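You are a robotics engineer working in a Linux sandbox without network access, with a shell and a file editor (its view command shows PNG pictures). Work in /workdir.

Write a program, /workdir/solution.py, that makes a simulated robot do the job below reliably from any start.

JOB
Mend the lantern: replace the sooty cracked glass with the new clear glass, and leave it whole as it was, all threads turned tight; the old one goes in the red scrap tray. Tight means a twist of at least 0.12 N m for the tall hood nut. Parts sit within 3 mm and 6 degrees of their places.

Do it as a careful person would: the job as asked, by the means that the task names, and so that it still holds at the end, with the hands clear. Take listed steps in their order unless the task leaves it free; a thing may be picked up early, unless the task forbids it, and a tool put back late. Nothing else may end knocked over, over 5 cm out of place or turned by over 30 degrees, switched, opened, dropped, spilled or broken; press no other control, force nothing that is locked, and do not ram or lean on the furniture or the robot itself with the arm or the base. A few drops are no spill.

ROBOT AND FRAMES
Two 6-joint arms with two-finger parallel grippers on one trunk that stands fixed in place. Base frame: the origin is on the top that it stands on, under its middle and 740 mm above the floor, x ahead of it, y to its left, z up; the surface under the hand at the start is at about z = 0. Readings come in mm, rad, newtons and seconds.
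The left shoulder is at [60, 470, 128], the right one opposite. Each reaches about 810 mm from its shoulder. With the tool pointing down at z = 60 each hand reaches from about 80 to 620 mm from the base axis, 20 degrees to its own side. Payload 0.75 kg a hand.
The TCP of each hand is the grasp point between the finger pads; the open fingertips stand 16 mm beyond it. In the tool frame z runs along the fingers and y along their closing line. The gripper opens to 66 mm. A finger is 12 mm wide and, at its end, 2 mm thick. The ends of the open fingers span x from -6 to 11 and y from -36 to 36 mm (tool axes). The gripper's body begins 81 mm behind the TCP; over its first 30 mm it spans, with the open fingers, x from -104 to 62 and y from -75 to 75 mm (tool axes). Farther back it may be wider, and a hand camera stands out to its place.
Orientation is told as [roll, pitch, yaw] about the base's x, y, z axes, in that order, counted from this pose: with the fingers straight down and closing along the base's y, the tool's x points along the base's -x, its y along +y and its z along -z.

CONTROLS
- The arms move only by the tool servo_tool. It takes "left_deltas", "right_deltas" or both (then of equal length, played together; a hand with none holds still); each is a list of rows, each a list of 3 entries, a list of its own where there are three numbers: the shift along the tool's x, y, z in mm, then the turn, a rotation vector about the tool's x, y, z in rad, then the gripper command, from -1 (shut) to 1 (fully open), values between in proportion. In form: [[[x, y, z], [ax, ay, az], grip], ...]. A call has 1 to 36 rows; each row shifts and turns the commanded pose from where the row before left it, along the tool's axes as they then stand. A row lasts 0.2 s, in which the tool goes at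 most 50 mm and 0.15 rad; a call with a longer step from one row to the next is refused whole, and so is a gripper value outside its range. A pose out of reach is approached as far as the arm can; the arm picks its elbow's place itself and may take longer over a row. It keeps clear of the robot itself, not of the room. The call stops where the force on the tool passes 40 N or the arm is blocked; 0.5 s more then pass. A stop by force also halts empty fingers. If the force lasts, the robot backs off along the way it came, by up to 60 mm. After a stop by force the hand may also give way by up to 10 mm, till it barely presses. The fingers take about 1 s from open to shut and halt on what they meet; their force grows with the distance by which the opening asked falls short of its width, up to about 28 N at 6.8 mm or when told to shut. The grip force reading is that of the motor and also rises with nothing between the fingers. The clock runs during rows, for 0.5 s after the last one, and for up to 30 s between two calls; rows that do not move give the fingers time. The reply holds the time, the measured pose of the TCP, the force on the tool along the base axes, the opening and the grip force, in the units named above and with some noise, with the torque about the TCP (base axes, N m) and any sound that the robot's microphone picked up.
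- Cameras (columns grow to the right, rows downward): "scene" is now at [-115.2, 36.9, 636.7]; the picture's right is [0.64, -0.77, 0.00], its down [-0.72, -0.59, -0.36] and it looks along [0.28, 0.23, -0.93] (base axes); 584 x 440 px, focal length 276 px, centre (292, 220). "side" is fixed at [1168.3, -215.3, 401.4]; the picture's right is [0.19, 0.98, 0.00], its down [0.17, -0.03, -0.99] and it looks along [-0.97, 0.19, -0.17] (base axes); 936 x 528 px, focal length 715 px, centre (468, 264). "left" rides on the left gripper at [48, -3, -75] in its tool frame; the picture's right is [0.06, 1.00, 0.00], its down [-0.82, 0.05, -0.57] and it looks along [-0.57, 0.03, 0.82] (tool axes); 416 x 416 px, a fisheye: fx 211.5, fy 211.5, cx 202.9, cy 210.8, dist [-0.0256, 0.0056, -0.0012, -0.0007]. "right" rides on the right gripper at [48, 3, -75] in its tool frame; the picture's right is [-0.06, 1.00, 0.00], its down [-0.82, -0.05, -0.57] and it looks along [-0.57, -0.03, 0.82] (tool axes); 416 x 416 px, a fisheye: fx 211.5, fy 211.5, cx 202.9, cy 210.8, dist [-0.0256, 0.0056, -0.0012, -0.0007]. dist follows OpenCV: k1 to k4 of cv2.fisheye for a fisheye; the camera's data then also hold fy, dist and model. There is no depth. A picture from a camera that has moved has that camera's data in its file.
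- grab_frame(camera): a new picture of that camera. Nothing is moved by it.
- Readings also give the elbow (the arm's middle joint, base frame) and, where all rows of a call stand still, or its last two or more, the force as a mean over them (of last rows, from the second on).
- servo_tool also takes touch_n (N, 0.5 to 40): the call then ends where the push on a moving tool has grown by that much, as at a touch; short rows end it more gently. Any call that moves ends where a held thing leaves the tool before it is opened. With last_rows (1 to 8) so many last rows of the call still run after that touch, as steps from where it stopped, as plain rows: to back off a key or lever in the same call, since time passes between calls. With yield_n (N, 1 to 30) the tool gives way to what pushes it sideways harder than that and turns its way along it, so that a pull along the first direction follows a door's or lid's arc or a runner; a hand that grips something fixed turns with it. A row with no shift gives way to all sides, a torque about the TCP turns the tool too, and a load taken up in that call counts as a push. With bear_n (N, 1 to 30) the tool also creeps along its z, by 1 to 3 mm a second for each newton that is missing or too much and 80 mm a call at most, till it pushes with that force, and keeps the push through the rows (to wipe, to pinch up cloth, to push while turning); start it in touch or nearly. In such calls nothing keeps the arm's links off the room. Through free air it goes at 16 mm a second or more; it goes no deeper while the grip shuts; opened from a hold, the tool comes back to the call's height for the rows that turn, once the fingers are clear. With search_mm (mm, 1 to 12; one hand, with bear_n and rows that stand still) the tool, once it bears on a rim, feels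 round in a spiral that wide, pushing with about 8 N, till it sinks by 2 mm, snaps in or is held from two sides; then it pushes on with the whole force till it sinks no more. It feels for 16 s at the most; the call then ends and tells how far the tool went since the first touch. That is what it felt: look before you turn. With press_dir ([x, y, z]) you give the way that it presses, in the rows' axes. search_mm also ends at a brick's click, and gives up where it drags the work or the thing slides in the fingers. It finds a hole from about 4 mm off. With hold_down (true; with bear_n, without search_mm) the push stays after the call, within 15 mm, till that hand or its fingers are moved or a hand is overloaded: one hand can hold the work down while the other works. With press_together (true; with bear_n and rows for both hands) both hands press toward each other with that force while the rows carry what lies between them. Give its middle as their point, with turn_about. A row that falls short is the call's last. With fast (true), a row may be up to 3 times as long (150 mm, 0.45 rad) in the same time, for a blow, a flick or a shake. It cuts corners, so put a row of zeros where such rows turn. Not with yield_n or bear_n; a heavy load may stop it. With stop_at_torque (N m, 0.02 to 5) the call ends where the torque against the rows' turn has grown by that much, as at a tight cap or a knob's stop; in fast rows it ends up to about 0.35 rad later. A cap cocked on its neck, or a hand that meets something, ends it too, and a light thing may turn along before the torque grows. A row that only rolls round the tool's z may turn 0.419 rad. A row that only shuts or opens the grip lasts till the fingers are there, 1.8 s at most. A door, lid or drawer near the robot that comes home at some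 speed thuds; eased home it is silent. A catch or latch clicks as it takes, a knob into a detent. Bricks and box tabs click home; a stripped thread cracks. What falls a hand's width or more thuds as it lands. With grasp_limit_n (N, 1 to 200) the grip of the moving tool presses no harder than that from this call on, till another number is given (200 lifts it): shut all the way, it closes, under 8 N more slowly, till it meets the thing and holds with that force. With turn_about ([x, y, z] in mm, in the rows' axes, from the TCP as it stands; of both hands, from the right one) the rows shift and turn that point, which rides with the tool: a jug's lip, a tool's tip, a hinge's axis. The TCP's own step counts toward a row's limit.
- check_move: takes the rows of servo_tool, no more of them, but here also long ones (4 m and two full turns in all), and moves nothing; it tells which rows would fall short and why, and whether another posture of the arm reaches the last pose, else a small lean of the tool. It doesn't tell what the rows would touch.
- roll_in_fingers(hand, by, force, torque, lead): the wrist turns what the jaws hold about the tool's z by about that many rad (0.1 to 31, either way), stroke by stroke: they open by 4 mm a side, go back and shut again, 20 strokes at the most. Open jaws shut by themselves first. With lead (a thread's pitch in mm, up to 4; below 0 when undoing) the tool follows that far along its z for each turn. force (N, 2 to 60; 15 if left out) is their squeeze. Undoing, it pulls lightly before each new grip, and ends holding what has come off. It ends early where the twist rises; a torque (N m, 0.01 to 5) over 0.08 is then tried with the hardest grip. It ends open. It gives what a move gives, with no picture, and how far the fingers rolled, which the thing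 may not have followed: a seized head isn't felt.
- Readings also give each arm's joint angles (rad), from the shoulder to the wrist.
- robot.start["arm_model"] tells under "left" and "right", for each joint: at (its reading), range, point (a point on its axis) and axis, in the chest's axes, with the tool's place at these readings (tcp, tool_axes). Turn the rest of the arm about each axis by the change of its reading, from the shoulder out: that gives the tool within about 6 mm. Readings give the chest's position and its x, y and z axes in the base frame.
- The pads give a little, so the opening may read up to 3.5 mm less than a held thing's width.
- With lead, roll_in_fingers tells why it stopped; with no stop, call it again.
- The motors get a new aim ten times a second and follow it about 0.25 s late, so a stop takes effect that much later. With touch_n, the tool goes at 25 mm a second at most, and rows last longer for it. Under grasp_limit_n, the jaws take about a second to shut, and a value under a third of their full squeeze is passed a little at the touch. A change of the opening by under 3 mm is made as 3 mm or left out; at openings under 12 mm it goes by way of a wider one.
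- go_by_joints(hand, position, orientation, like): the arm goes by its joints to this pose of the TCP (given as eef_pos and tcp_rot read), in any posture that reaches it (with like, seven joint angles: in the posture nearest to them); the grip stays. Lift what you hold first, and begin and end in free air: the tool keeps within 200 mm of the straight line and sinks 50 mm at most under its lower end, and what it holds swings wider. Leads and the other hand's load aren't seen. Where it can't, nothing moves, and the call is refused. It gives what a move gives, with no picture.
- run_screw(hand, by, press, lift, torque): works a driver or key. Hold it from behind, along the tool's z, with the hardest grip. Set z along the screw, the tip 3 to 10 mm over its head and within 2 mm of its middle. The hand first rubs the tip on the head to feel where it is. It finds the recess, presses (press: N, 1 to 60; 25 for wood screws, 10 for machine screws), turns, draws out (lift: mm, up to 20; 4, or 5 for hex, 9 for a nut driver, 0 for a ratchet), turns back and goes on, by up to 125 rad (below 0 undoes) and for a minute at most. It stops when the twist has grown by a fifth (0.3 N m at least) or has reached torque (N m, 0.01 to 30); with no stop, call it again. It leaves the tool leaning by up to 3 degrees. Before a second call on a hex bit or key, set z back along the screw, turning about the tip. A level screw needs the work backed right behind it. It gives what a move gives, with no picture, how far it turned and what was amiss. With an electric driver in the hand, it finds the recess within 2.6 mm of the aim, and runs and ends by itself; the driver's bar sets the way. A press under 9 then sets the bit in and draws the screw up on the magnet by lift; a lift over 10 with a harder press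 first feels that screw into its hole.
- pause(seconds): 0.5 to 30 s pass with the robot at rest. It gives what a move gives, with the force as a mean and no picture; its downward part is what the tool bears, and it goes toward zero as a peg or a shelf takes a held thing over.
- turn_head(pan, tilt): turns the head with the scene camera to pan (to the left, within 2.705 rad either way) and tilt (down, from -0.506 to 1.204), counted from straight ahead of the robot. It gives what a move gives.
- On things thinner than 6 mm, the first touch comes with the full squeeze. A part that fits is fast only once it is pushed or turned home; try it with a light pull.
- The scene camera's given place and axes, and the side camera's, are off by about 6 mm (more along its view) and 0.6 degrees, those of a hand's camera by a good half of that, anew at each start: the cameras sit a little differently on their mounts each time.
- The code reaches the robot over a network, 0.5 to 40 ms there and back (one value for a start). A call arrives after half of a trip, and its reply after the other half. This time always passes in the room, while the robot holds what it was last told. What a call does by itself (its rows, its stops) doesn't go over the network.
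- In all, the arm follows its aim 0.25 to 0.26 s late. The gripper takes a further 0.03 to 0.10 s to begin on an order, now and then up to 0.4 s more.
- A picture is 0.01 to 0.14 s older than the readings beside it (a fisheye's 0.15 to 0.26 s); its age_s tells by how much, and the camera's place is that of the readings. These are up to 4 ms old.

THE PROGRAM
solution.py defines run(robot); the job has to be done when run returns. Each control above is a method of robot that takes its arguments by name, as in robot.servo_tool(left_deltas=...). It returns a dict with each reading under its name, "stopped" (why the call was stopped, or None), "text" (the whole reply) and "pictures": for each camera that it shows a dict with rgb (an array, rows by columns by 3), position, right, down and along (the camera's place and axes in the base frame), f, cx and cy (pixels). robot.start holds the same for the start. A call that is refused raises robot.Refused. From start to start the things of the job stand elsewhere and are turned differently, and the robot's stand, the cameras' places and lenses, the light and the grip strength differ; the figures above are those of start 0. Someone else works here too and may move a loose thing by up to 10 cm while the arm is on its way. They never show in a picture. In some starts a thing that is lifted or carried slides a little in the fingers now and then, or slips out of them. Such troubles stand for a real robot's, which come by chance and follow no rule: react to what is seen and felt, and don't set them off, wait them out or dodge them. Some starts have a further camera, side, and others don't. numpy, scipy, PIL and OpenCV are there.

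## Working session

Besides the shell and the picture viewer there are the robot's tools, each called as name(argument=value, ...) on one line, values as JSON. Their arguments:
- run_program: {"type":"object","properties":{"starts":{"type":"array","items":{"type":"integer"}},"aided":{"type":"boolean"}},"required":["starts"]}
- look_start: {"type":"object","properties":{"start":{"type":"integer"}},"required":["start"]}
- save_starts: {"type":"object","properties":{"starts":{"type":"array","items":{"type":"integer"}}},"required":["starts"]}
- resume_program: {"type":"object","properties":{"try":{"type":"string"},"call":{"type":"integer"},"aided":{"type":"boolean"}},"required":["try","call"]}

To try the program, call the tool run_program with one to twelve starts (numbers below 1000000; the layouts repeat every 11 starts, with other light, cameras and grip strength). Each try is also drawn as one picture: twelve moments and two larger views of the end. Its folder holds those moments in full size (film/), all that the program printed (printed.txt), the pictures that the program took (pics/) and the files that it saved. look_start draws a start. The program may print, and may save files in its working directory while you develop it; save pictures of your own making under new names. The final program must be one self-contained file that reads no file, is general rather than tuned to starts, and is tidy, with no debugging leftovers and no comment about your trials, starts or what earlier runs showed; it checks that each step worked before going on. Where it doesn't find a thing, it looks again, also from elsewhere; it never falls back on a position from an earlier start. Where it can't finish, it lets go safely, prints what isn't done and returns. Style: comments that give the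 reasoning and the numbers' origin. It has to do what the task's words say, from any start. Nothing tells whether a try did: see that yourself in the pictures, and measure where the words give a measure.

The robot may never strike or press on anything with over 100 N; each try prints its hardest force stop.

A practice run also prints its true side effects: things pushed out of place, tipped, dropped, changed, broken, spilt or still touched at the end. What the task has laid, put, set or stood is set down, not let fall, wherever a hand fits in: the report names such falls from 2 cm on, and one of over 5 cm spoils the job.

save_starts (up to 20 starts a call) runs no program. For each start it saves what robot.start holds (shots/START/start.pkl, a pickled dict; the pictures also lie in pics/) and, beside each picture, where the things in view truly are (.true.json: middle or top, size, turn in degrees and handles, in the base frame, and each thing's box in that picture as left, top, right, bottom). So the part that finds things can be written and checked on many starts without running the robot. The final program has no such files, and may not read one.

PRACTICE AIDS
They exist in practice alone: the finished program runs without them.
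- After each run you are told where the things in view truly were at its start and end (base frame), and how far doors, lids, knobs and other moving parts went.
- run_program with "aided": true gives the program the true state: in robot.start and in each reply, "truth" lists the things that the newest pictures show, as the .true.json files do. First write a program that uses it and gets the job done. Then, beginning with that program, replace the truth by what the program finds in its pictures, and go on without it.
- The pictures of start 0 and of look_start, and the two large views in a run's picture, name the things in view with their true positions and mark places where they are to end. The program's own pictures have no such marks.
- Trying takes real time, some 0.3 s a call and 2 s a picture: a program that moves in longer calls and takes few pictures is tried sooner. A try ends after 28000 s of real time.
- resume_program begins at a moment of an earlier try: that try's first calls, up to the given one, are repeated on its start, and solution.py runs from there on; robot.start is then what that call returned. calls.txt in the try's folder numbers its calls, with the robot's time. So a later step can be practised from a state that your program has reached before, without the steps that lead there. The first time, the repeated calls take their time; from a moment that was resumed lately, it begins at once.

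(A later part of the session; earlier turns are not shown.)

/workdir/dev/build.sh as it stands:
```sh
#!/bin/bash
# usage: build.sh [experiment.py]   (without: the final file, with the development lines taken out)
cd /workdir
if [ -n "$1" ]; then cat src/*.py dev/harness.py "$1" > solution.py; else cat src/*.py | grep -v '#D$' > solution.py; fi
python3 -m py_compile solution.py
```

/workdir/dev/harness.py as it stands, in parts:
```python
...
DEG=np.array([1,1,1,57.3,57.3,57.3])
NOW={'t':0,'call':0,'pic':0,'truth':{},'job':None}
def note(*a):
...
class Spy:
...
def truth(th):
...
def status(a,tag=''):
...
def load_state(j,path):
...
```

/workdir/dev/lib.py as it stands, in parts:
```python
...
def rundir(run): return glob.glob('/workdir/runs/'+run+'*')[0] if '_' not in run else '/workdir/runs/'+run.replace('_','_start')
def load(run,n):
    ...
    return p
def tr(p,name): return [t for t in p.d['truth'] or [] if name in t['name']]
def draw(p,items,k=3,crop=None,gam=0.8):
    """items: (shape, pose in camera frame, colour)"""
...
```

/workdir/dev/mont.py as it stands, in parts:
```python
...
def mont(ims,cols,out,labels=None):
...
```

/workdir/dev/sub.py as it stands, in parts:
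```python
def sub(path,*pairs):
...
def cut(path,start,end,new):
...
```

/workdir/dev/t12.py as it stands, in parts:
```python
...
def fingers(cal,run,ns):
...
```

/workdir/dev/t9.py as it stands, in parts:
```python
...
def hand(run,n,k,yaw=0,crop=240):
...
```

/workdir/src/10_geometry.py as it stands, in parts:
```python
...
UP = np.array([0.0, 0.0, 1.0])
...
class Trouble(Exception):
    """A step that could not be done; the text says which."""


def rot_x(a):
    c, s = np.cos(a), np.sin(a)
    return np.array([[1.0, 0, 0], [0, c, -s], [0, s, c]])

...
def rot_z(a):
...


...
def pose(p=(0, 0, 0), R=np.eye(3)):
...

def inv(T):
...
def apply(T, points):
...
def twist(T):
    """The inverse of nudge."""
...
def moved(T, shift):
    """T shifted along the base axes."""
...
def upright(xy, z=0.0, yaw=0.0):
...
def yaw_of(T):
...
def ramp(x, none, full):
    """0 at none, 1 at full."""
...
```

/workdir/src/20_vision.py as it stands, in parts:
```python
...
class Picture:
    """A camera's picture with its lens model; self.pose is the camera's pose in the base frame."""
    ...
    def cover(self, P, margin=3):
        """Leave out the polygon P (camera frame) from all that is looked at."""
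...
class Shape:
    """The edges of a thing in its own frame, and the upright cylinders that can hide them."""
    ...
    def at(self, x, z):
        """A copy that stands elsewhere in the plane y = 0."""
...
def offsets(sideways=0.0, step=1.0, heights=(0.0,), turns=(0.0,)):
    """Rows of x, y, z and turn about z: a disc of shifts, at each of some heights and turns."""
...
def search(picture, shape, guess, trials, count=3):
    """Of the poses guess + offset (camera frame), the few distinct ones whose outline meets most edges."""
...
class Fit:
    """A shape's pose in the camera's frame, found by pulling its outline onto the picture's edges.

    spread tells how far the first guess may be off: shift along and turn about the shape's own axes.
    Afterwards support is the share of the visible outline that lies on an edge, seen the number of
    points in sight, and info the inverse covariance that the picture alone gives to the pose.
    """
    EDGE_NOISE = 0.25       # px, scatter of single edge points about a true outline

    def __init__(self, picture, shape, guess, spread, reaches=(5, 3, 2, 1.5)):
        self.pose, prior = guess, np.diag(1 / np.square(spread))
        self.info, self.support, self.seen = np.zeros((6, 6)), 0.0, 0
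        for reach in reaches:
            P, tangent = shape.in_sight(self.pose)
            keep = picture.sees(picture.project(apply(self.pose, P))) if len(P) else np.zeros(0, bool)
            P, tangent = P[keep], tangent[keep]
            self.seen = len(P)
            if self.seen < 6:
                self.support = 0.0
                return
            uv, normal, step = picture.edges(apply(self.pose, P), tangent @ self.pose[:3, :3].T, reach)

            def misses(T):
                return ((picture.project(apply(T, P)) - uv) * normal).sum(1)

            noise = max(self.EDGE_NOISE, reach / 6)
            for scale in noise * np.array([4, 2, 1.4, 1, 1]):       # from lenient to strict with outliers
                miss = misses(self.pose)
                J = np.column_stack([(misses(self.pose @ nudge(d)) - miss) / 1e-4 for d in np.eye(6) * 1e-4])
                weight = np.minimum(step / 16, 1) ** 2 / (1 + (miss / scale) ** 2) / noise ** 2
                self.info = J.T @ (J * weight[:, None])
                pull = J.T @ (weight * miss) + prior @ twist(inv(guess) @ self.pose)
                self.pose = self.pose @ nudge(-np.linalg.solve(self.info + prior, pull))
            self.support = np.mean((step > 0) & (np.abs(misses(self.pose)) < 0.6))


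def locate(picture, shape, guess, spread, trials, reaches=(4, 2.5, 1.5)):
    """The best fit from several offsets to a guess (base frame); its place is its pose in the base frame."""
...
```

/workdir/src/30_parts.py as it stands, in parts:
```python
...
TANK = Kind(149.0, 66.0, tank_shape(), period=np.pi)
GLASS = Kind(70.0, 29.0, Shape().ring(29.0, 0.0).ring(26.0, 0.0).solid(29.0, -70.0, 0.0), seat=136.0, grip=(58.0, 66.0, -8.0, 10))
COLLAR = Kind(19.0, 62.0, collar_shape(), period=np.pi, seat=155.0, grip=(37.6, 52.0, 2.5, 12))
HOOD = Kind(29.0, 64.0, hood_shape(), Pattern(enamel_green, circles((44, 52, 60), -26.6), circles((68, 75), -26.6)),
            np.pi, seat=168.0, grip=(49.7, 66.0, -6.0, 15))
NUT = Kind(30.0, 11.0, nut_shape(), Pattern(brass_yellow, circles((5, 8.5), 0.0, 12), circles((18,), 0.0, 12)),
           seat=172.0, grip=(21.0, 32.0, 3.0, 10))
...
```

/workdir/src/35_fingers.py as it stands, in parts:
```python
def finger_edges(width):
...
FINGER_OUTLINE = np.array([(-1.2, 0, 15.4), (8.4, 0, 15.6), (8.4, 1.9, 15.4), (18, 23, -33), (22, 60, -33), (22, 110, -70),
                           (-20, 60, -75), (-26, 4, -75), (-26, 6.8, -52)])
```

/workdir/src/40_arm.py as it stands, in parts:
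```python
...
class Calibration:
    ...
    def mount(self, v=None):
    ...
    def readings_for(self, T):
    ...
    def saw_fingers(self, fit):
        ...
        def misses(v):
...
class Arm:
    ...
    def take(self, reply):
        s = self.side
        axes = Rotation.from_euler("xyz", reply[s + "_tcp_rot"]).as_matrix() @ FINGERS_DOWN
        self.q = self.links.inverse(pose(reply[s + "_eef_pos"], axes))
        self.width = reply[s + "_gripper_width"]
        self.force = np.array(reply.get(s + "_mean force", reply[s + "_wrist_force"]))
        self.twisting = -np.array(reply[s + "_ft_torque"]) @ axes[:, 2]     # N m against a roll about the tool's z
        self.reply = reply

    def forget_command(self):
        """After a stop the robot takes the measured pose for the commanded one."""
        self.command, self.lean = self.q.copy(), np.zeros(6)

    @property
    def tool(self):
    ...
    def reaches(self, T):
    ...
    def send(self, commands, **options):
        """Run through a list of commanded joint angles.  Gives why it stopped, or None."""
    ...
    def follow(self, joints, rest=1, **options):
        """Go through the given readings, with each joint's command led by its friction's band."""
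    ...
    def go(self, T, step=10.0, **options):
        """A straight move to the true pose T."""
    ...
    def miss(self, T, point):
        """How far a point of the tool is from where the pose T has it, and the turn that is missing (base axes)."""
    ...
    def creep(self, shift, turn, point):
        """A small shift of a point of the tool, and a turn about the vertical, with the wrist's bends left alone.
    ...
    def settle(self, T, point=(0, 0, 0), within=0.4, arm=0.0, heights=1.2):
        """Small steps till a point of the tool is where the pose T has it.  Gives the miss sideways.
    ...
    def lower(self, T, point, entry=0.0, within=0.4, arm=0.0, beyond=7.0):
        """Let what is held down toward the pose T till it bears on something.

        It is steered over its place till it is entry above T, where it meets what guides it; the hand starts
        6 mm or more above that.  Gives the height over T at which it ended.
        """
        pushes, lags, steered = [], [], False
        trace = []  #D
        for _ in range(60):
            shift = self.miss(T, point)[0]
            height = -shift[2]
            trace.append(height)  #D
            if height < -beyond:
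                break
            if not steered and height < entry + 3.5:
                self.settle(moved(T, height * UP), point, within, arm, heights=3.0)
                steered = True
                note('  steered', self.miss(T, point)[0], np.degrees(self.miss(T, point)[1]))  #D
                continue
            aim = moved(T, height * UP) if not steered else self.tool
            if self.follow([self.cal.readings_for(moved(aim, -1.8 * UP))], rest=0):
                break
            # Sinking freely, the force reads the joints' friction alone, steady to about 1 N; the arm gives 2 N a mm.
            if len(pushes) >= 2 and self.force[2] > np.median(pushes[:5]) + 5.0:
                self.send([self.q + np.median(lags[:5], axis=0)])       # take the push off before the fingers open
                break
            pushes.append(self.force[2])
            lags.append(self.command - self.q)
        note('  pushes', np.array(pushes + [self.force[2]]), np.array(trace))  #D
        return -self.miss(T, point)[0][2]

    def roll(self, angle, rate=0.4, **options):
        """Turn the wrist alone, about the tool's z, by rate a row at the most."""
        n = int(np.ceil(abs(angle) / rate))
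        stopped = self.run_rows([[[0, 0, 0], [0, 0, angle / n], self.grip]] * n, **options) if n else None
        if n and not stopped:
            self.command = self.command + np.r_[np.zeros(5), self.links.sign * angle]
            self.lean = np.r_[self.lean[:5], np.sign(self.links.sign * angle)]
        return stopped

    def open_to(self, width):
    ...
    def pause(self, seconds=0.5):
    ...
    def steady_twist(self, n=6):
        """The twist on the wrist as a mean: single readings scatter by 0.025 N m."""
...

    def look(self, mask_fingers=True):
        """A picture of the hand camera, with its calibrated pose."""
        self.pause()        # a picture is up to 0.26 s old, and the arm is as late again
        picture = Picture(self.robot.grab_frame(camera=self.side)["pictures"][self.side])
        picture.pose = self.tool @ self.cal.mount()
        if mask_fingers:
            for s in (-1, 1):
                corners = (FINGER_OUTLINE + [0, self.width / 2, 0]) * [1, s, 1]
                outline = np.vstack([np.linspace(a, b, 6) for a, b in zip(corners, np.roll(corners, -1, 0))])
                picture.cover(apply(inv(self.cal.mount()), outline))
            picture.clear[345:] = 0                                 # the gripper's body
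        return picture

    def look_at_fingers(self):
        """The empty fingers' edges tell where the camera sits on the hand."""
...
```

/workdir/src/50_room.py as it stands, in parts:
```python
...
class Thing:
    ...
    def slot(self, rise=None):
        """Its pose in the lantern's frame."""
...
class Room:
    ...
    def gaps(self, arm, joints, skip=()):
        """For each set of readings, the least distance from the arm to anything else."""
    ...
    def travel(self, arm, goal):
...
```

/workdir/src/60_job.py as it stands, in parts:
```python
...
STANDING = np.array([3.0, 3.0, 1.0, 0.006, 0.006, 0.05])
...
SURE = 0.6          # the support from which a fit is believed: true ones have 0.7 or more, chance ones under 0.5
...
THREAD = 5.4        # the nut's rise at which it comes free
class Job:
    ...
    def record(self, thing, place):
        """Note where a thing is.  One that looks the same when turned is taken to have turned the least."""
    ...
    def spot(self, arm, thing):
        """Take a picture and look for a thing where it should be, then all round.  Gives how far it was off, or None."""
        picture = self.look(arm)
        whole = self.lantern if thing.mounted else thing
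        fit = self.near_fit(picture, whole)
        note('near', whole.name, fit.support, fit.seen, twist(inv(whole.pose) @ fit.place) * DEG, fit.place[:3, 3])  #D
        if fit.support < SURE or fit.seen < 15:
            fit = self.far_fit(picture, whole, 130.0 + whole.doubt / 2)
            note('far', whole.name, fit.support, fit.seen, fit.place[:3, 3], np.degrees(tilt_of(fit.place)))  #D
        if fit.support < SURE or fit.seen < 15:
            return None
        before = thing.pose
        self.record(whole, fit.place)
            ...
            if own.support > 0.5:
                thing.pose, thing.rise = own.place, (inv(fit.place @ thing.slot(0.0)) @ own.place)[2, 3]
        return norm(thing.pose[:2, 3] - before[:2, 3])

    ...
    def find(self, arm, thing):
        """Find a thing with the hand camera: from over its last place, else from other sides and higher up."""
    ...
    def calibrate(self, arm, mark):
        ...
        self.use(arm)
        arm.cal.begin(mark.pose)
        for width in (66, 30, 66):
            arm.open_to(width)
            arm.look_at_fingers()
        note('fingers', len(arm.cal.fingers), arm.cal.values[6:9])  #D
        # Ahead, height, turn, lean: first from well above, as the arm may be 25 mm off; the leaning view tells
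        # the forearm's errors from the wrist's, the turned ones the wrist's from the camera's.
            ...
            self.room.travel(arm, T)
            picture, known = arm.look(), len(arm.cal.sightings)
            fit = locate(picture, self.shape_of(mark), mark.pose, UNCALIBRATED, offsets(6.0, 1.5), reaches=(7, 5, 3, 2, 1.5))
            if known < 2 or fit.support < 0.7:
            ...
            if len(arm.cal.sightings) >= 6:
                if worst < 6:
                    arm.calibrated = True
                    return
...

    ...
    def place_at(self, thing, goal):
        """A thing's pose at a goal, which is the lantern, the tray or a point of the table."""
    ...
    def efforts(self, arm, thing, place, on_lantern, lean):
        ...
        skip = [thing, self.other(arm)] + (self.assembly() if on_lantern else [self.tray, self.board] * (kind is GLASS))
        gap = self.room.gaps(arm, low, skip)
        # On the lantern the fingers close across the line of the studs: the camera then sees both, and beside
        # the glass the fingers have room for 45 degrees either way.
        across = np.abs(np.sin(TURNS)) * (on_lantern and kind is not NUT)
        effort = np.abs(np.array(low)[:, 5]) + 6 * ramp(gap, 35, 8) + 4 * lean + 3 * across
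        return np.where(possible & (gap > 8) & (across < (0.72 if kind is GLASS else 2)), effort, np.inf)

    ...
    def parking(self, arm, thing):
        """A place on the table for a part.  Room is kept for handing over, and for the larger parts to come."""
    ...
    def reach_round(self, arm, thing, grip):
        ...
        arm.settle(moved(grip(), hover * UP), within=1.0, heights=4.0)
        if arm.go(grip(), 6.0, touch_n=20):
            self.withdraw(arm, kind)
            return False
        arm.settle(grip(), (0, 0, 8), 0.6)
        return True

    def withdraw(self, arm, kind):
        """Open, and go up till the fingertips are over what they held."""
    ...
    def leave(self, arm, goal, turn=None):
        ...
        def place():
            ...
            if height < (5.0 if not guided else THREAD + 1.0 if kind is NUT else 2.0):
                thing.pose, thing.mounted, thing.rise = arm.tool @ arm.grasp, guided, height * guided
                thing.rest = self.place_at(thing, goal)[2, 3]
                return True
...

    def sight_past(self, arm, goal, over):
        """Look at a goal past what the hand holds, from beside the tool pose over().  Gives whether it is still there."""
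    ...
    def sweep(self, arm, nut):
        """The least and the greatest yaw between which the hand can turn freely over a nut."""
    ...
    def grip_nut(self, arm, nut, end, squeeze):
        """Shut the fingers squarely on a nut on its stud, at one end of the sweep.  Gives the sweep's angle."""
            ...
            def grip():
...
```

View /workdir/dev/m.png

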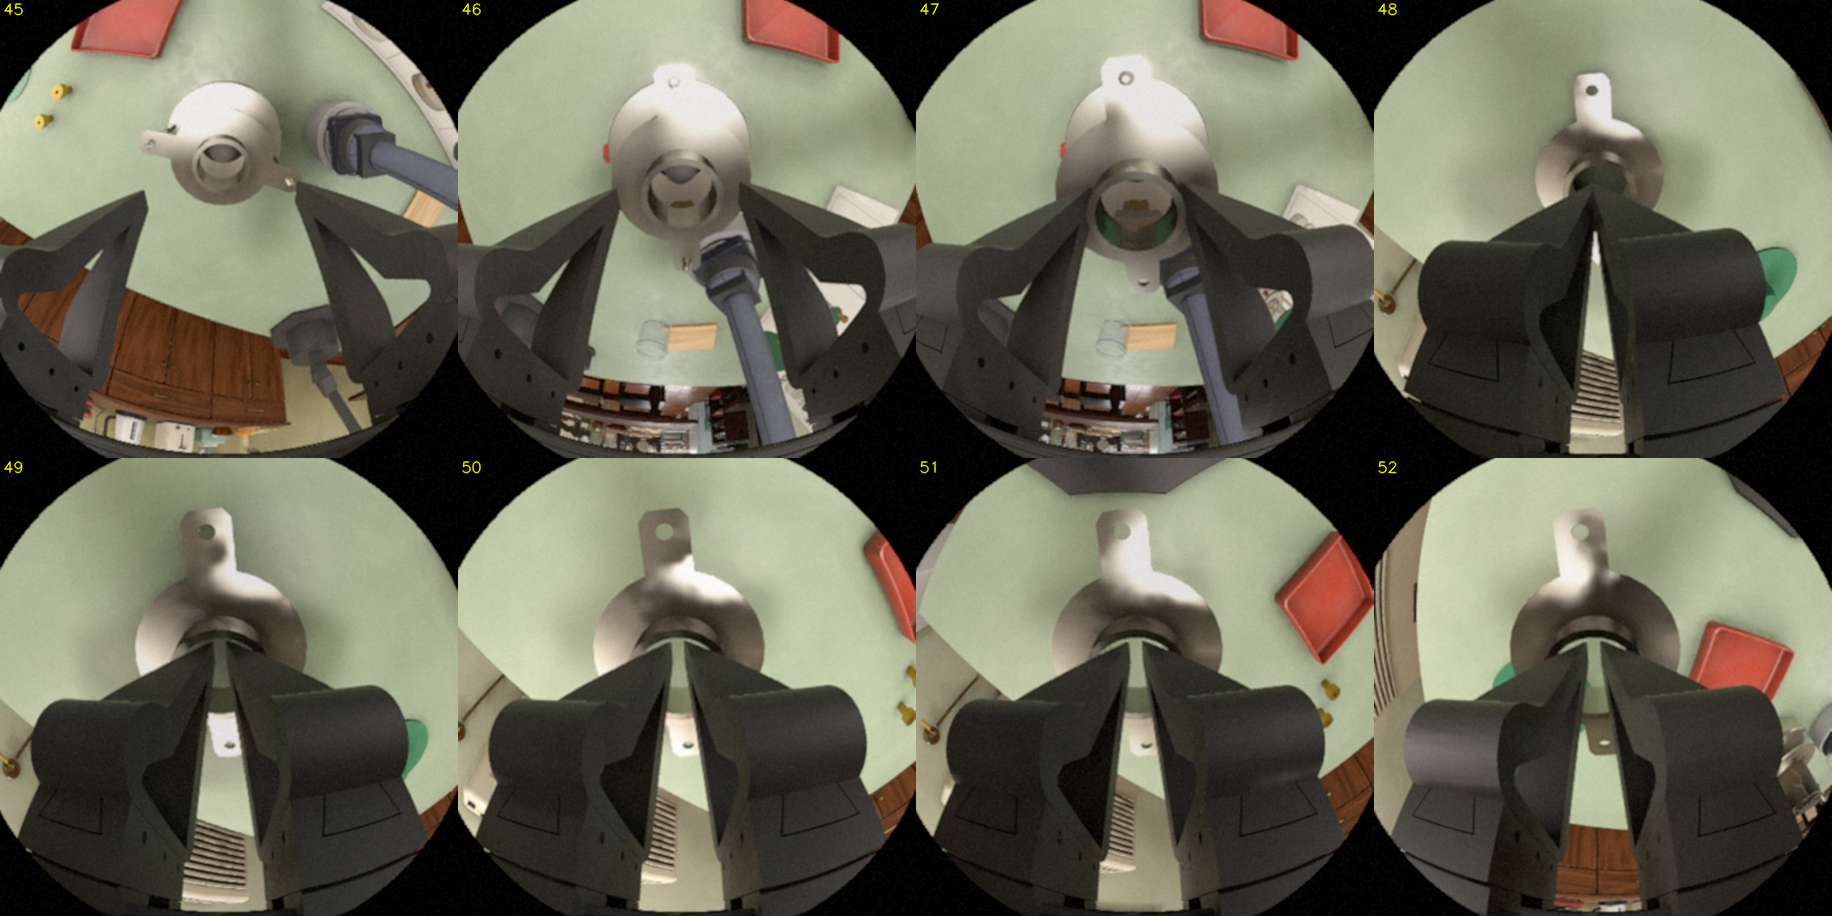

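```bash
cd /workdir; grep -n "p8[89]\]\|p9[0-5]\]\|p10[3-9]\]\|p11[0-1]\]" runs/014_start3/log.txt | grep -v "slow\|tight" | cut -c1-220; cd dev; python3 - <<'E'
from lib import *
p=load('014_3',108)
for t in p.d['truth']: print(t)
E
ls ../runs/014_start3 | grep -v "^pic\|^state"
```

```text
256:[610 766s p88] near lantern 0.88 184 [ 0.2 -0.6  0.4  0.5 -0.1 -0.3] [ 72.3 152.6 150.4]
257:[610 766s p88]   own hood 0.94 158 [ 0.1  0.3 -0.8 -0.3  0.1  0.3]
258:[610 766s p88] left hood [ 72.5 152.7 168.6] -0.84 T(69,150,168 y120 t0)
259:[610 766s p88] STEP 10 put on the first nut real 1518 cpu 35
260:[613 770s p89] near first nut 0.83 75 [-0.3  0.8 -1.3  0.6  0.2 -0. ] [249.   39.7  29.1]
261:[613 770s p89] grip first nut 0.12 0.00 0.00
262:[617 775s p90] near first nut 0.81 81 [-0.7  0.3  1.2  0.2  0.5 -0. ] [249.   40.5  30.3]
263:[624 782s p90] shut p [249.5  40.3  32.5] tilt [-0.1  0.3] roll 0.04 F [-1.1  2.5  0.5] tw -0.006 w 20.60 8.40
264:[627 786s p91]   held first nut 0.85 53 [-0.1  0.4 -0.3  0.  -0.2  0. ] 20.60
265:[630 793s p92]   held first nut 0.92 53 [ 0.1  0.  -0.1 -0.6  0.3 -0. ] 20.60
266:[630 793s p92] near lantern 0.89 132 [ 0.  -0.2 -0.2 -0.5  0.3 -0.2] [ 72.1 152.5 150.2]
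267:[638 800s p92]   steered [ 0.3 -0.3 -9.9] [-0.   0.4 -0.1]
268:[645 805s p92]   pushes [3.3 4.1 3.5 3.7 3.1 2.8 6.9 7.9 5.8] [17.4 12.3 11.2 10.   9.9  9.5  6.9  4.9  4.   2.7]
269:[645 805s p92] lowered 1.5493309200712702 p [ 96.5 106.8 177.2] tilt [-0.4  0.1] roll 2.73 F [ 1.7 -2.3  5.8] tw -0.102 w 20.20 9.50
270:[647 806s p93] near lantern 0.75 177 [-0.8 -0.2  0.2  0.5 -0.7  0.9] [ 71.6 153.1 150.5]
271:[647 806s p93]   own first nut 0.94 51 [ 0.3 -0.5  2.7 -0.1  0.1  0. ]
272:[650 811s p94] near lantern 0.69 185 [ 1.4  1.2  0.3 -0.7  0.1 -1.9] [ 73.3 152.5 150.8]
273:[650 811s p94]   own first nut 0.96 51 [-0.5 -0.1  2.   0.1  0.2 -0. ]
274:[650 811s p94] on T(94,105,176 y144 t0) T(208,79,30 y-36 t0)
276:[654 816s p95] near lantern 0.82 221 [-0.5 -0.2 -0.2  0.6  0.1  0.3] [ 72.9 152.8 150.7]
277:[654 816s p95]   own first nut 0.89 84 [ 0.2 -0.3  2.6 -0.1 -0.1  0. ]
278:[658 821s p95] gripped first nut miss 0.61 rise 2.58 w 20.30 T(94,105,176 y144 t0) T(208,79,30 y-36 t0) T(70,151,149 y119 t0)
279:[659 824s p95] stroke p [ 97.7 106.7 178.8] tilt [-0.2 -0.1] roll -2.64 F [-1.   3.6  0.9] tw 0.006 w 20.30 4.00
338:[886 1043s p103] near lantern 0.86 172 [ 0.6  0.3  0.4 -0.2  0.1 -0.5] [ 78.2 149.4 150.8]
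339:[886 1043s p103]   own first nut 0.98 49 [-0.2  0.1  0.2 -0.1 -0.  -0. ]
340:[886 1043s p103] T(97,101,174 y-60 t0) T(208,79,30 y-36 t0) T(75,148,149 y116 t0)
341:[888 1046s p103] STEP 12 put on the second nut real 2369 cpu 38
342:[891 1052s p104] near second nut 0.92 75 [-0.2  0.5 -0.7 -0.2  0.3 -0. ] [210.1  79.5  29.8]
343:[891 1052s p104] grip second nut 2.45 0.00 0.00
344:[895 1055s p105] near second nut 0.91 80 [-0.7  0.   0.3 -0.1  0.1 -0. ] [209.9  80.1  30.1]
345:[903 1063s p105] shut p [210.8  79.8  32.2] tilt [ 0.4 -0. ] roll 0.05 F [-1.5  3.5 -0.2] tw -0.002 w 20.00 8.90
346:[906 1067s p106]   held second nut 0.87 52 [ 1.9  0.8 -0.1  0.1  0.2  0. ] 20.00
347:[910 1078s p107]   held second nut 0.94 52 [ 0.1 -0.  -0.2 -0.   0.   0. ] 20.00
348:[910 1078s p107] near lantern 0.92 121 [ 0.  -0.  -1.   0.2  0.   1.4] [ 78.2 149.3 149.8]
349:[915 1082s p107]   steered [ 0.2  0.1 -9.7] [ 0.1 -0.  -0.2]
350:[920 1086s p107]   pushes [2.1 2.3 2.8 3.7 6.6 7.6] [14.9 11.6  9.7  9.7  8.5  7.9  6. ]
351:[920 1086s p107] lowered 5.301235958421643 p [ 53.  192.8 180.4] tilt [0.3 0.2] roll 2.79 F [-0.9 -3.   7.6] tw -0.008 w 20.00 9.50
352:[922 1087s p108] near lantern 0.77 141 [ 0.7 -0.3 -0.1  0.9  0.9  2.5] [ 78.3 148.5 149.8]
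353:[922 1087s p108]   own second nut 0.76 50 [ 0.6 -0.7  6.5  0.1  0.1 -0. ]
354:[925 1091s p109] near lantern 0.92 123 [-1.4  0.3  0.5 -1.  -1.7  2.5] [ 77.9 149.9 150.3]
355:[925 1091s p109]   own second nut 0.86 50 [ 0.2 -0.   6.9  0.1  0.2  0. ]
356:[925 1091s p109] on T(97,101,174 y-60 t0) T(47,192,179 y139 t1)
358:[929 1097s p110] near lantern 0.50 165 [ 0.8 -0.2 -0.3  0.1  1.3  3. ] [ 78.1 149.1 150. ]
359:[929 1097s p110] far lantern 0.53 168 [ 78.  149.4 149.9] 0.21
360:[934 1106s p111] near lantern 0.71 252 [ 0.3 -0.3 -0.2  0.4  0.8 -6. ] [ 77.7 149.5 150.2]
361:[934 1106s p111]   own second nut 0.23 71 [ 0.4  0.5  6.5  0.   0.  -0. ]
{'name': 'lantern tank', 'centre': [75.0, 148.0, 75.0], 'size': [126.0, 129.0, 149.0], 'yaw': 116.0, 'tilt': 0, 'foot_top_z': [0.0, 149.0]}
{'name': 'new clear glass', 'centre': [74.0, 147.0, 101.0], 'size': [58.0, 58.0, 70.0], 'yaw': 129.0, 'tilt': 0, 'foot_top_z': [66.0, 136.0]}
{'name': 'chimney collar', 'centre': [75.0, 147.0, 146.0], 'size': [121.0, 74.0, 19.0], 'yaw': 116.0, 'tilt': 0, 'foot_top_z': [136.0, 155.0]}
{'name': 'green hood', 'centre': [75.0, 147.0, 154.0], 'size': [127.0, 128.0, 29.0], 'yaw': 116.0, 'tilt': 0, 'foot_top_z': [139.0, 168.0]}
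{'name': 'tall hood nut', 'centre': [97.0, 101.0, 159.0], 'size': [22.0, 22.0, 30.0], 'yaw': -60.0, 'tilt': 0, 'foot_top_z': [144.0, 174.0]}
{'name': 'tall hood nut', 'centre': [49.0, 192.0, 164.0], 'size': [22.0, 22.0, 30.0], 'yaw': 89.0, 'tilt': 4, 'foot_top_z': [148.0, 180.0]}
{'name': 'sooty cracked glass', 'centre': [239.0, -241.0, 39.0], 'size': [58.0, 58.0, 70.0], 'yaw': 86.0, 'tilt': 0, 'foot_top_z': [4.0, 74.0]}
{'name': 'scrap', 'top': [239.0, -240.0, 4.0], 'size': [124.0, 104.0], 'yaw': 116.0}
{'name': 'spare glass board', 'centre': [-220.0, 176.0, 4.0], 'size': [110.0, 110.0, 8.0], 'yaw': 135.0, 'tilt': 0, 'foot_top_z': [0.0, 8.0]}
{'name': 'lantern leaflet', 'centre': [-187.0, -132.0, 133.0], 'size': [420.0, 193.0, 265.0], 'yaw': 142.0, 'tilt': 0, 'foot_top_z': [0.0, 265.0]}
{'name': 'red scrap tray', 'centre': [239.0, -240.0, 13.0], 'size': [130.0, 110.0, 25.0], 'yaw': 116.0, 'tilt': 0, 'foot_top_z': [0.0, 25.0]}
calls.txt
film
film.png
log.txt
printed.txt
solution.py
```

```bash
cd /workdir/dev; cat > t16.py <<'E'
from lib import *
ims=[]
for n,nuts in ((92,[]),(107,[(52,2.0)]),(108,[(52,2.0),(-52,7)])):
    p=load('014_3',n)
    L=p.d['things']['lantern'][0]
    sh=Shape(TANK.shape,*[k.shape.at(0,k.seat-149) for k in (GLASS,COLLAR,HOOD)],*[NUT.shape.at(x,23+r) for x,r in nuts])
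    f=locate(p,sh,upright(L[:2,3],149,yaw_of(L)),STANDING,offsets(5.0,1.0,turns=(-.05,0,.05)))
    print(n,f.support,f.seen,f.place[:3,3],np.degrees(yaw_of(f.place)),np.degrees(yaw_of(L)),tr(p,'tank'),np.sqrt(np.diag(np.linalg.inv(f.info+np.diag(1/STANDING**2))))*[1,1,1,57,57,57])
    it=[(sh,f.pose,(255,0,0))]
    ims.append(draw(p,it,k=2.5,crop=[50,0,350,260]))
mont(ims,3,'m.png')
E
python3 t16.py
```

```text
92 0.9015151515151515 132 [ 72.13 152.51 149.42] -61.207103983827906 -61.076022662169095 [{'name': 'lantern tank', 'centre': [69.0, 151.0, 75.0], 'size': [126.0, 129.0, 149.0], 'yaw': 120.0, 'tilt': 0, 'foot_top_z': [0.0, 149.0]}] [0.04 0.07 0.07 0.11 0.12 0.1 ]
107 0.8583333333333333 120 [ 78.22 149.23 148.98] -64.41077865297643 -65.50918538851656 [{'name': 'lantern tank', 'centre': [75.0, 148.0, 75.0], 'size': [126.0, 129.0, 149.0], 'yaw': 116.0, 'tilt': 0, 'foot_top_z': [0.0, 149.0]}] [0.07 0.13 0.13 0.25 0.13 0.17]
108 0.7913669064748201 139 [ 78.46 148.25 149.01] -60.72149872358693 -64.06532045023765 [{'name': 'lantern tank', 'centre': [75.0, 148.0, 75.0], 'size': [126.0, 129.0, 149.0], 'yaw': 116.0, 'tilt': 0, 'foot_top_z': [0.0, 149.0]}] [0.04 0.05 0.07 0.1  0.08 0.14]
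```

View /workdir/dev/m.png

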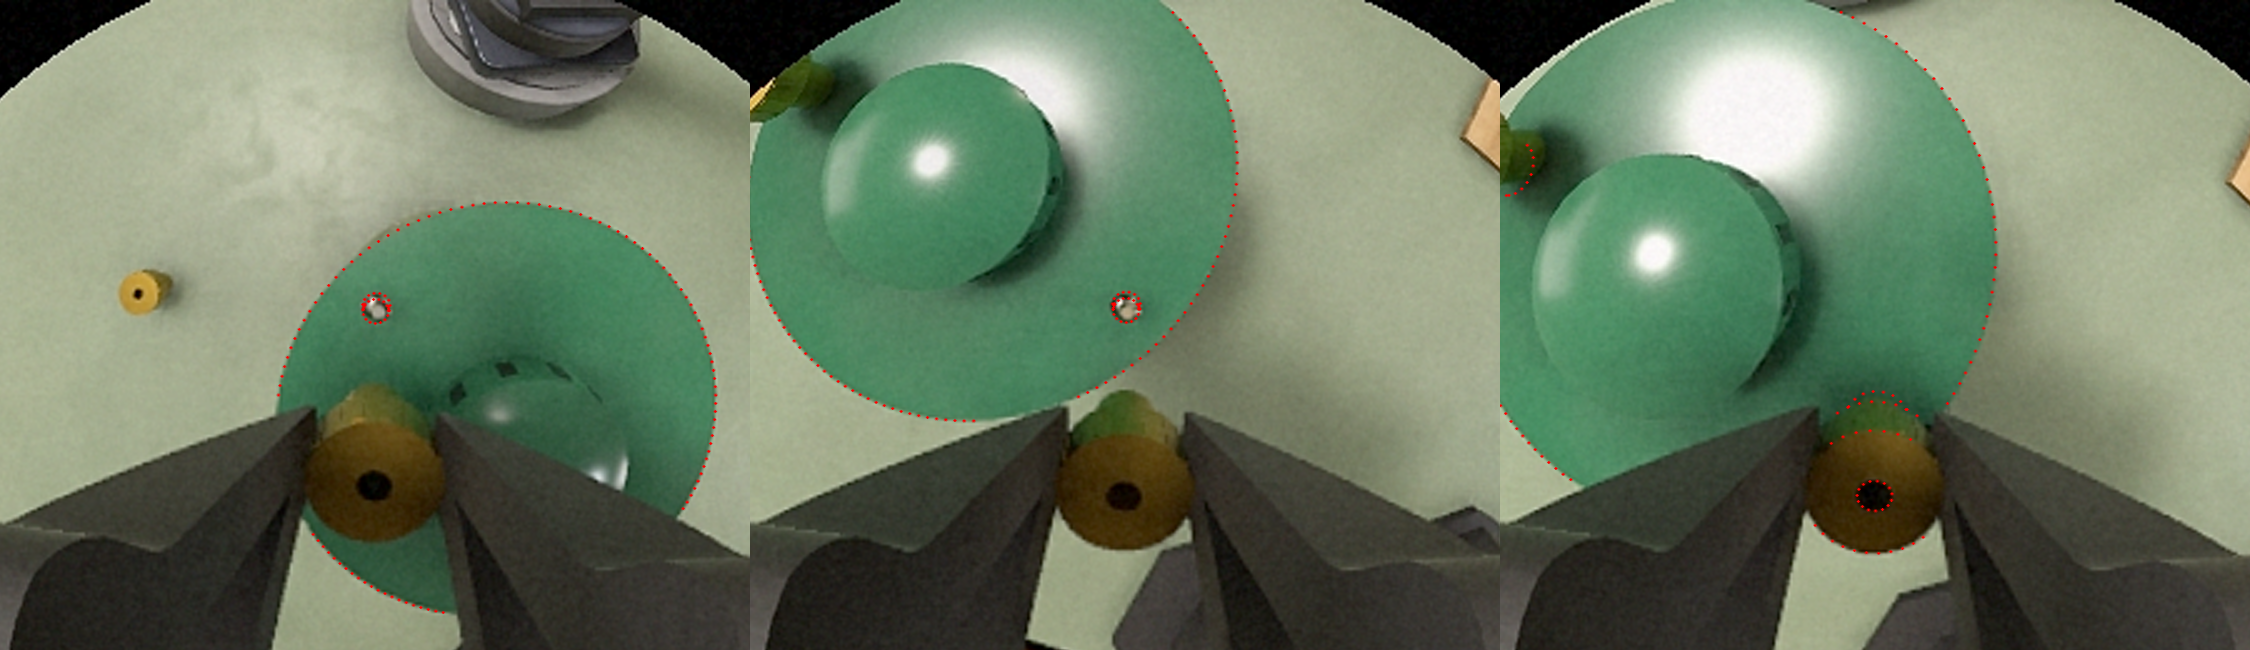

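```bash
cd /workdir; cat dev/sub.py; tail -n 22 runs/014_start0/log.txt | cut -c1-200; cd dev; cat > t17.py <<'E'
from lib import *
import os
class R: 
    def __init__(s,st): s.start=st
def job(run,step,n=None):
    st=pickle.load(open('/workdir/shots/0/start.pkl','rb'))
    j=Job(R(st))
    d=pickle.load(open(rundir(run)+'/state%02d.pkl'%step,'rb'))
    for t,x in zip(j.room.things,d['things']): t.__dict__.update(x)
    for a,x in zip(j.arms,d['arms']):
        a.cal.__dict__.update(x.pop('cal'));a.__dict__.update(x);a.load=None
        if a.side==d['main']: j.main=a
    j.room.fixed,j.room.bare=d['fixed'],d['bare']
    if n:
        p=load(run,n);a=[a for a in j.arms if a.side==p.d['side']][0];a.q=p.d['q'];a.width=p.d['width'];a.grasp=p.d['grasp']
        for t in j.room.things:
            t.pose,t.mounted,t.rise,t.rest=p.d['things'][t.name]
            if t.name==p.d['load']: a.load=t
    return j
if __name__=='__main__':
    n=len(glob.glob(rundir('014_0')+'/pic*.pkl'));step=len(glob.glob(rundir('014_0')+'/state*.pkl'))-1
    j=job('014_0',step,n);a=j.main;print(a.load.name,a.tool[:3,3],a.q)
    p=j.parking(a,a.load);print(p)
    for dz in (0,10,20,40,80): print(dz,j.room.gaps(a,[a.cal.readings_for(moved(a.tool,dz*UP))]),a.reaches(moved(a.tool,dz*UP)),a.cal.readings_for(moved(a.tool,dz*UP)))
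E
python3 t17.py
```

```text
def sub(path,*pairs):
    path='/workdir/'+path
    s=open(path).read()
    for a,b in pairs:
        assert s.count(a)==1,(s.count(a),a)
        s=s.replace(a,b)
    open(path,'w').write(s)
def cut(path,start,end,new):
    path='/workdir/'+path
    s=open(path).read();a=s.index(start);b=s.index(end,a) if end else len(s)
    open(path,'w').write(s[:a]+new+s[b:])
[139 183s p20]   own first nut 0.85 54 [-0.   0.2  4.2 -0.2  0.1  0. ]
[142 186s p21] near lantern 0.73 192 [ 0.  -0.9  0.1  0.9  0.1 -1. ] [  6.4 188.3 149.3]
[142 186s p21]   own first nut 0.89 54 [ 0.3  2.6  8.6 -0.2  0.1  0. ]
[142 186s p21] lift test 4.34 4.60
[145 188s p22]   held first nut 0.89 54 [ 0.   0.1 -0.1 -1.1 -0.3  0. ] 21.40
[145 188s p22] Traceback (most recent call last):
  File "solution.py", line 1672, in drive
    step()
    ~~~~^^
  File "solution.py", line 1610, in take_off
    if not self.leave(self.main, self.parking(self.main, nut)):
           ~~~~~~~~~~^^^^^^^^^^^^^^^^^^^^^^^^^^^^^^^^^^^^^^^^^
  File "solution.py", line 1411, in leave
    self.room.travel(arm, tool(top))
    ~~~~~~~~~~~~~~~~^^^^^^^^^^^^^^^^
  File "solution.py", line 1022, in travel
    if not arm.follow(self.route(arm, goal)):
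                      ~~~~~~~~~~^^^^^^^^^^^
  File "solution.py", line 1017, in route
    raise Trouble("the %s arm has no clear way" % arm.side)
<run_path>.Trouble: the left arm has no clear way

first nut [ 51.46 213.93 193.06] [ 1.61 -0.34  2.03 -0.02  1.46  2.76]
[-120.   70.]
0 [9.28] True [ 1.61 -0.34  2.03 -0.02  1.46  2.76]
10 [18.8] True [ 1.61 -0.34  2.   -0.02  1.5   2.76]
20 [24.74] True [ 1.61 -0.35  1.97 -0.02  1.53  2.76]
40 [41.15] True [ 1.61 -0.35  1.91 -0.02  1.6   2.76]
80 [76.81] True [ 1.61 -0.34  1.76 -0.02  1.73  2.76]
```

```bash
cd /workdir/dev; cat > ed1.py <<'E'
from sub import *
sub('src/10_geometry.py',('''    """A step that could not be done; the text says which."""
''','''    """A step that could not be done; the text says which."""


class Slip(Exception):
    """What the hand held has left its fingers."""
'''))
sub('src/20_vision.py',
('''    Afterwards support is the share of the visible outline that lies on an edge, seen the number of
    points in sight, and info the inverse covariance that the picture alone gives to the pose.
''','''    Afterwards support is the share of the visible outline that lies on an edge, contrast the same with
    faint edges counting less, seen the number of points in the picture, shown their share of all that face
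    the camera, and info the inverse covariance that the picture alone gives to the pose.
'''),
('''        self.info, self.support, self.seen = np.zeros((6, 6)), 0.0, 0
''','''        self.info, self.support, self.contrast = np.zeros((6, 6)), 0.0, 0.0
'''),
('''            self.seen = len(P)
            if self.seen < 6:
                self.support = 0.0
''','''            self.seen, self.shown = len(P), len(P) / max(len(keep), 1)
            if self.seen < 6:
                self.support = self.contrast = 0.0
'''),
('''            self.support = np.mean((step > 0) & (np.abs(misses(self.pose)) < 0.6))
''','''            met = (step > 0) & (np.abs(misses(self.pose)) < 0.6)
            self.support, self.contrast = met.mean(), np.mean(met * np.minimum(step / 30, 1))
'''))
cut('src/40_arm.py','    def look(self, mask_fingers=True):',None,'''    def look(self, at_fingers=False):
        """A picture of the hand camera, with its calibrated pose and with the fingers left out."""
        self.pause()        # a picture is up to 0.26 s old, and the arm is as late again
        picture = Picture(self.robot.grab_frame(camera=self.side)["pictures"][self.side])
        if at_fingers:
            self.measure_fingers(picture)
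        picture.pose = self.tool @ self.cal.mount()
        for s in (-1, 1):
            corners = (FINGER_OUTLINE + [0, self.width / 2, 0]) * [1, s, 1]
            outline = np.vstack([np.linspace(a, b, 6) for a, b in zip(corners, np.roll(corners, -1, 0))])
            picture.cover(apply(inv(self.cal.mount()), outline))
        picture.clear[345:] = 0                                     # the gripper's body
        return picture

    def measure_fingers(self, picture):
        """The empty fingers' edges tell where the camera sits on the hand.

        Their ribs make faint edges 3 mm inside the true ones, so the fit with the most contrast is taken, and
        only where the fingers stand out, as they do against the pale table.
        """
        shape = finger_edges(self.width)
        starts = search(picture, shape, inv(self.cal.nominal), offsets(9.0, 1.0, np.arange(-18.0, 19.0, 2.0)), 8)
        fit = max((Fit(picture, shape, T, [4, 4, 4, 0.005, 0.005, 0.005], (4, 2.5, 1.5)) for T in starts),
                  key=lambda f: f.contrast)
        note('  fingers', fit.support, fit.contrast, twist(inv(self.cal.nominal) @ inv(fit.pose))[:3])  #D
        if fit.support > 0.88 and fit.contrast > 0.7:
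            self.cal.saw_fingers(fit)

''')
sub('src/40_arm.py',
('''        self.reply = reply

''','''        self.reply = reply
        if self.load and (self.width < self.load.kind.width - 6 or "left the tool" in (reply["stopped"] or "")):
            self.forget_command()
            raise Slip

'''))
cut('src/40_arm.py','        pushes, lags, steered = [], [], False','    def roll(self','''        pushes, lags, steered = [], [], False
        trace = []  #D
        for _ in range(60):
            shift = self.miss(T, point)[0]
            height = -shift[2]
            trace.append([*shift, self.force[2]])  #D
            if height < -beyond:
                break
            if not steered and height < entry + 3.5:
                self.settle(moved(T, height * UP), point, within, arm, heights=3.0)
                steered = True
                note('  steered', self.miss(T, point)[0], np.degrees(self.miss(T, point)[1]))  #D
                continue
            if steered and entry and height > entry - 2:
                stopped = self.creep([*shift[:2], -1.8], 0.0, point)
            else:
                stopped = self.follow([self.cal.readings_for(moved(self.tool if steered else T, (height * (not steered) - 1.8) * UP))], rest=0)
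            # Sinking freely, the force reads the joints' friction alone, steady to about 1 N; the arm gives 2 N a mm.
            if stopped or self.force[2] > (np.median(pushes) if pushes else 10.0) + 5.0:
                if lags and not stopped:
                    self.send([self.q + np.median(lags, axis=0)])       # take the push off before the fingers open
                break
            if len(pushes) < 5 and -self.miss(T, point)[0][2] < height - 0.8:
                pushes.append(self.force[2])
                lags.append(self.command - self.q)
        note('  trace', ' | '.join('%.1f %.1f %.1f %.0f' % tuple(t) for t in trace + [[*self.miss(T, point)[0], self.force[2]]]))  #D
        return -self.miss(T, point)[0][2]

''')
sub('src/60_job.py',
('''        for width in (66, 30, 66):
            arm.open_to(width)
            arm.look_at_fingers()
        note('fingers', len(arm.cal.fingers), arm.cal.values[6:9])  #D
''','''        arm.open_to(66)
'''),
('''            picture, known = arm.look(), len(arm.cal.sightings)
''','''            picture, known = arm.look(at_fingers=len(arm.cal.fingers) < 3), len(arm.cal.sightings)
'''),
('''                if worst < 6:
''','''                if worst < 6 and arm.cal.fingers:
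'''),
('''                thing.pose, thing.rise = own.place, (inv(fit.place @ thing.slot(0.0)) @ own.place)[2, 3]
''','''                rise = (inv(fit.place @ thing.slot(0.0)) @ own.place)[2, 3]
                thing.pose, thing.rise = own.place, rise * (thing.kind is NUT or rise > 2.5)
'''),
('''guided, height * guided
''','''guided, THREAD * (guided and kind is NUT)
'''),
('''        if arm.go(grip(), 6.0, touch_n=20):
            self.withdraw(arm, kind)
            return False
''','''        # First till the fingertips are 10 mm down its side: should they land on it, they press with 20 N at the most.
        for T in (moved(grip(), (6.0 - kind.grip_z) * UP), grip()):
            if arm.go(T, 6.0) or arm.tool[2, 3] - T[2, 3] > 6:
                self.withdraw(arm, kind)
                return False
'''),
('''        gap = self.room.gaps(arm, low, skip)
''','''        gap = np.minimum(self.room.gaps(arm, low, skip), self.room.gaps(arm, high, skip))
        above = self.room.gaps(arm, [arm.cal.readings_for(moved(T, 110 * UP)) for T in grips], skip)     # the way in
'''),
('''6 * ramp(gap, 35, 8) +''','''6 * ramp(np.minimum(gap, above), 35, 8) +'''),
('''        if fit.support < SURE or fit.seen < 15:
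            return None
''','''            if fit.support < SURE + 0.05 or fit.seen < 15 or fit.shown < 0.4:    # so wide a search meets more chance fits
                return None
'''))
E
python3 ed1.py
cat > x1.py <<'E'
def run(robot):
    j=NOW['job']=Job(Spy(robot))
    load_state(j,'/workdir/runs/014_start3/state12.pkl')
    for t in (j.collar,j.hood,j.new): t.rise=0.0
    a=j.main;n1,n2=j.nuts;n1.rise=2.0
    j.record(j.lantern,upright(j.lantern.pose[:2,3],149,yaw_of(j.lantern.pose)))
    try:
        # tightening curve
        for k in range(6):
            angle=j.grip_nut(a,n1,1,10)
            done=False
            if k<1:
                a.roll(angle);status(a,'stroke');continue
            while angle>0.2:
                a.roll(0.2);angle-=0.2
                tw=a.steady_twist(2)
                note('slow %.3f'%tw,'wind %.4f'%(a.command[5]-a.q[5]),'q %.3f'%a.q[5])
                if tw>0.085 and a.steady_twist(6)>0.08: done=True;break
            if done: break
        j.spot(a,n1);note(truth(n1),truth(j.lantern))
        for squeeze in (10,25):
            j.grip_nut(a,n1,1,squeeze)
            for i in range(10):
                a.roll(0.04)
                tw=a.steady_twist(6)
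                note('tight',squeeze,'%.3f'%tw,'wind %.4f'%(a.command[5]-a.q[5]),'q %.3f'%a.q[5],a.force)
                if tw>0.3: break
                if i%3==2: j.spot(a,n1);note(truth(n1),truth(j.lantern))
            j.spot(a,n1);note(truth(n1),truth(j.lantern))
        j.withdraw(a,NUT)
        # entering
        j.find(a,n2);assert j.take(a,n2,j.lantern)
        low,high=j.sweep(a,n2);turn=high-yaw_of(j.lantern.pose)
        def tool(h,off=(0,0)): return moved(j.place_at(n2,j.lantern)@pose(R=rot_z(turn-a.turn))@inv(a.grasp),[*off,h])
        for off in ((0,0),(0,0),(0.7,0),(0,-0.7),(-1.2,0),(0,1.2),(1.8,0),(0,0)):
            j.sight_past(a,j.lantern,lambda:tool(20))
            j.room.travel(a,tool(17))
            h=a.lower(tool(0,off),apply(a.grasp,(0,0,-30)),7.0,0.3)
            j.spot(a,j.lantern)
            rel=twist(inv(j.place_at(n2,j.lantern))@a.tool@a.grasp)*DEG
            note('TRIAL',off,h,rel,truth(n2),truth(j.lantern))
            a.go(moved(a.tool,(17-h)*UP),4.0)
    except Exception: note(traceback.format_exc())
E
cd ..; dev/build.sh dev/x1.py
```

```text
(no output)
```

resume_program(try="014_start3", call=888, aided=true)

```text
start 3: the program ran to its end; ended at 1409 s after 376 calls; force stops 0; side effects: none; picture: runs/015_start3/film.png
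truly, at the start (base frame, mm): lantern tank middle [68.0, 150.0, 75.0], turned 117.0 degrees; new clear glass middle [-241.0, 177.0, 43.0], turned 59.0 degrees; green hood middle [66.0, 149.0, 154.0], turned 117.0 degrees; tall hood nut middle [90.0, 103.0, 157.0], turned 117.0 degrees; tall hood nut middle [42.0, 195.0, 157.0], turned 117.0 degrees; sooty cracked glass middle [66.0, 149.0, 101.0], turned 117.0 degrees; scrap top [239.0, -240.0, 4.0], turned 116.0 degrees; red scrap tray middle [239.0, -240.0, 13.0], turned 116.0 degrees
truly, at the end (base frame, mm): lantern tank middle [75.0, 152.0, 75.0], turned 114.0 degrees; new clear glass middle [73.0, 151.0, 101.0], turned 127.0 degrees; green hood middle [74.0, 151.0, 154.0], turned 114.0 degrees; tall hood nut middle [94.0, 104.0, 157.0], turned 71.0 degrees; tall hood nut middle [52.0, 199.0, 162.0], turned 88.0 degrees; sooty cracked glass middle [239.0, -241.0, 39.0], turned 86.0 degrees; scrap top [239.0, -240.0, 4.0], turned 116.0 degrees; spare glass board middle [-220.0, 176.0, 4.0], turned 135.0 degrees; red scrap tray middle [239.0, -240.0, 13.0], turned 116.0 degrees; lantern leaflet middle [-187.0, -132.0, 133.0], turned 142.0 degrees
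```

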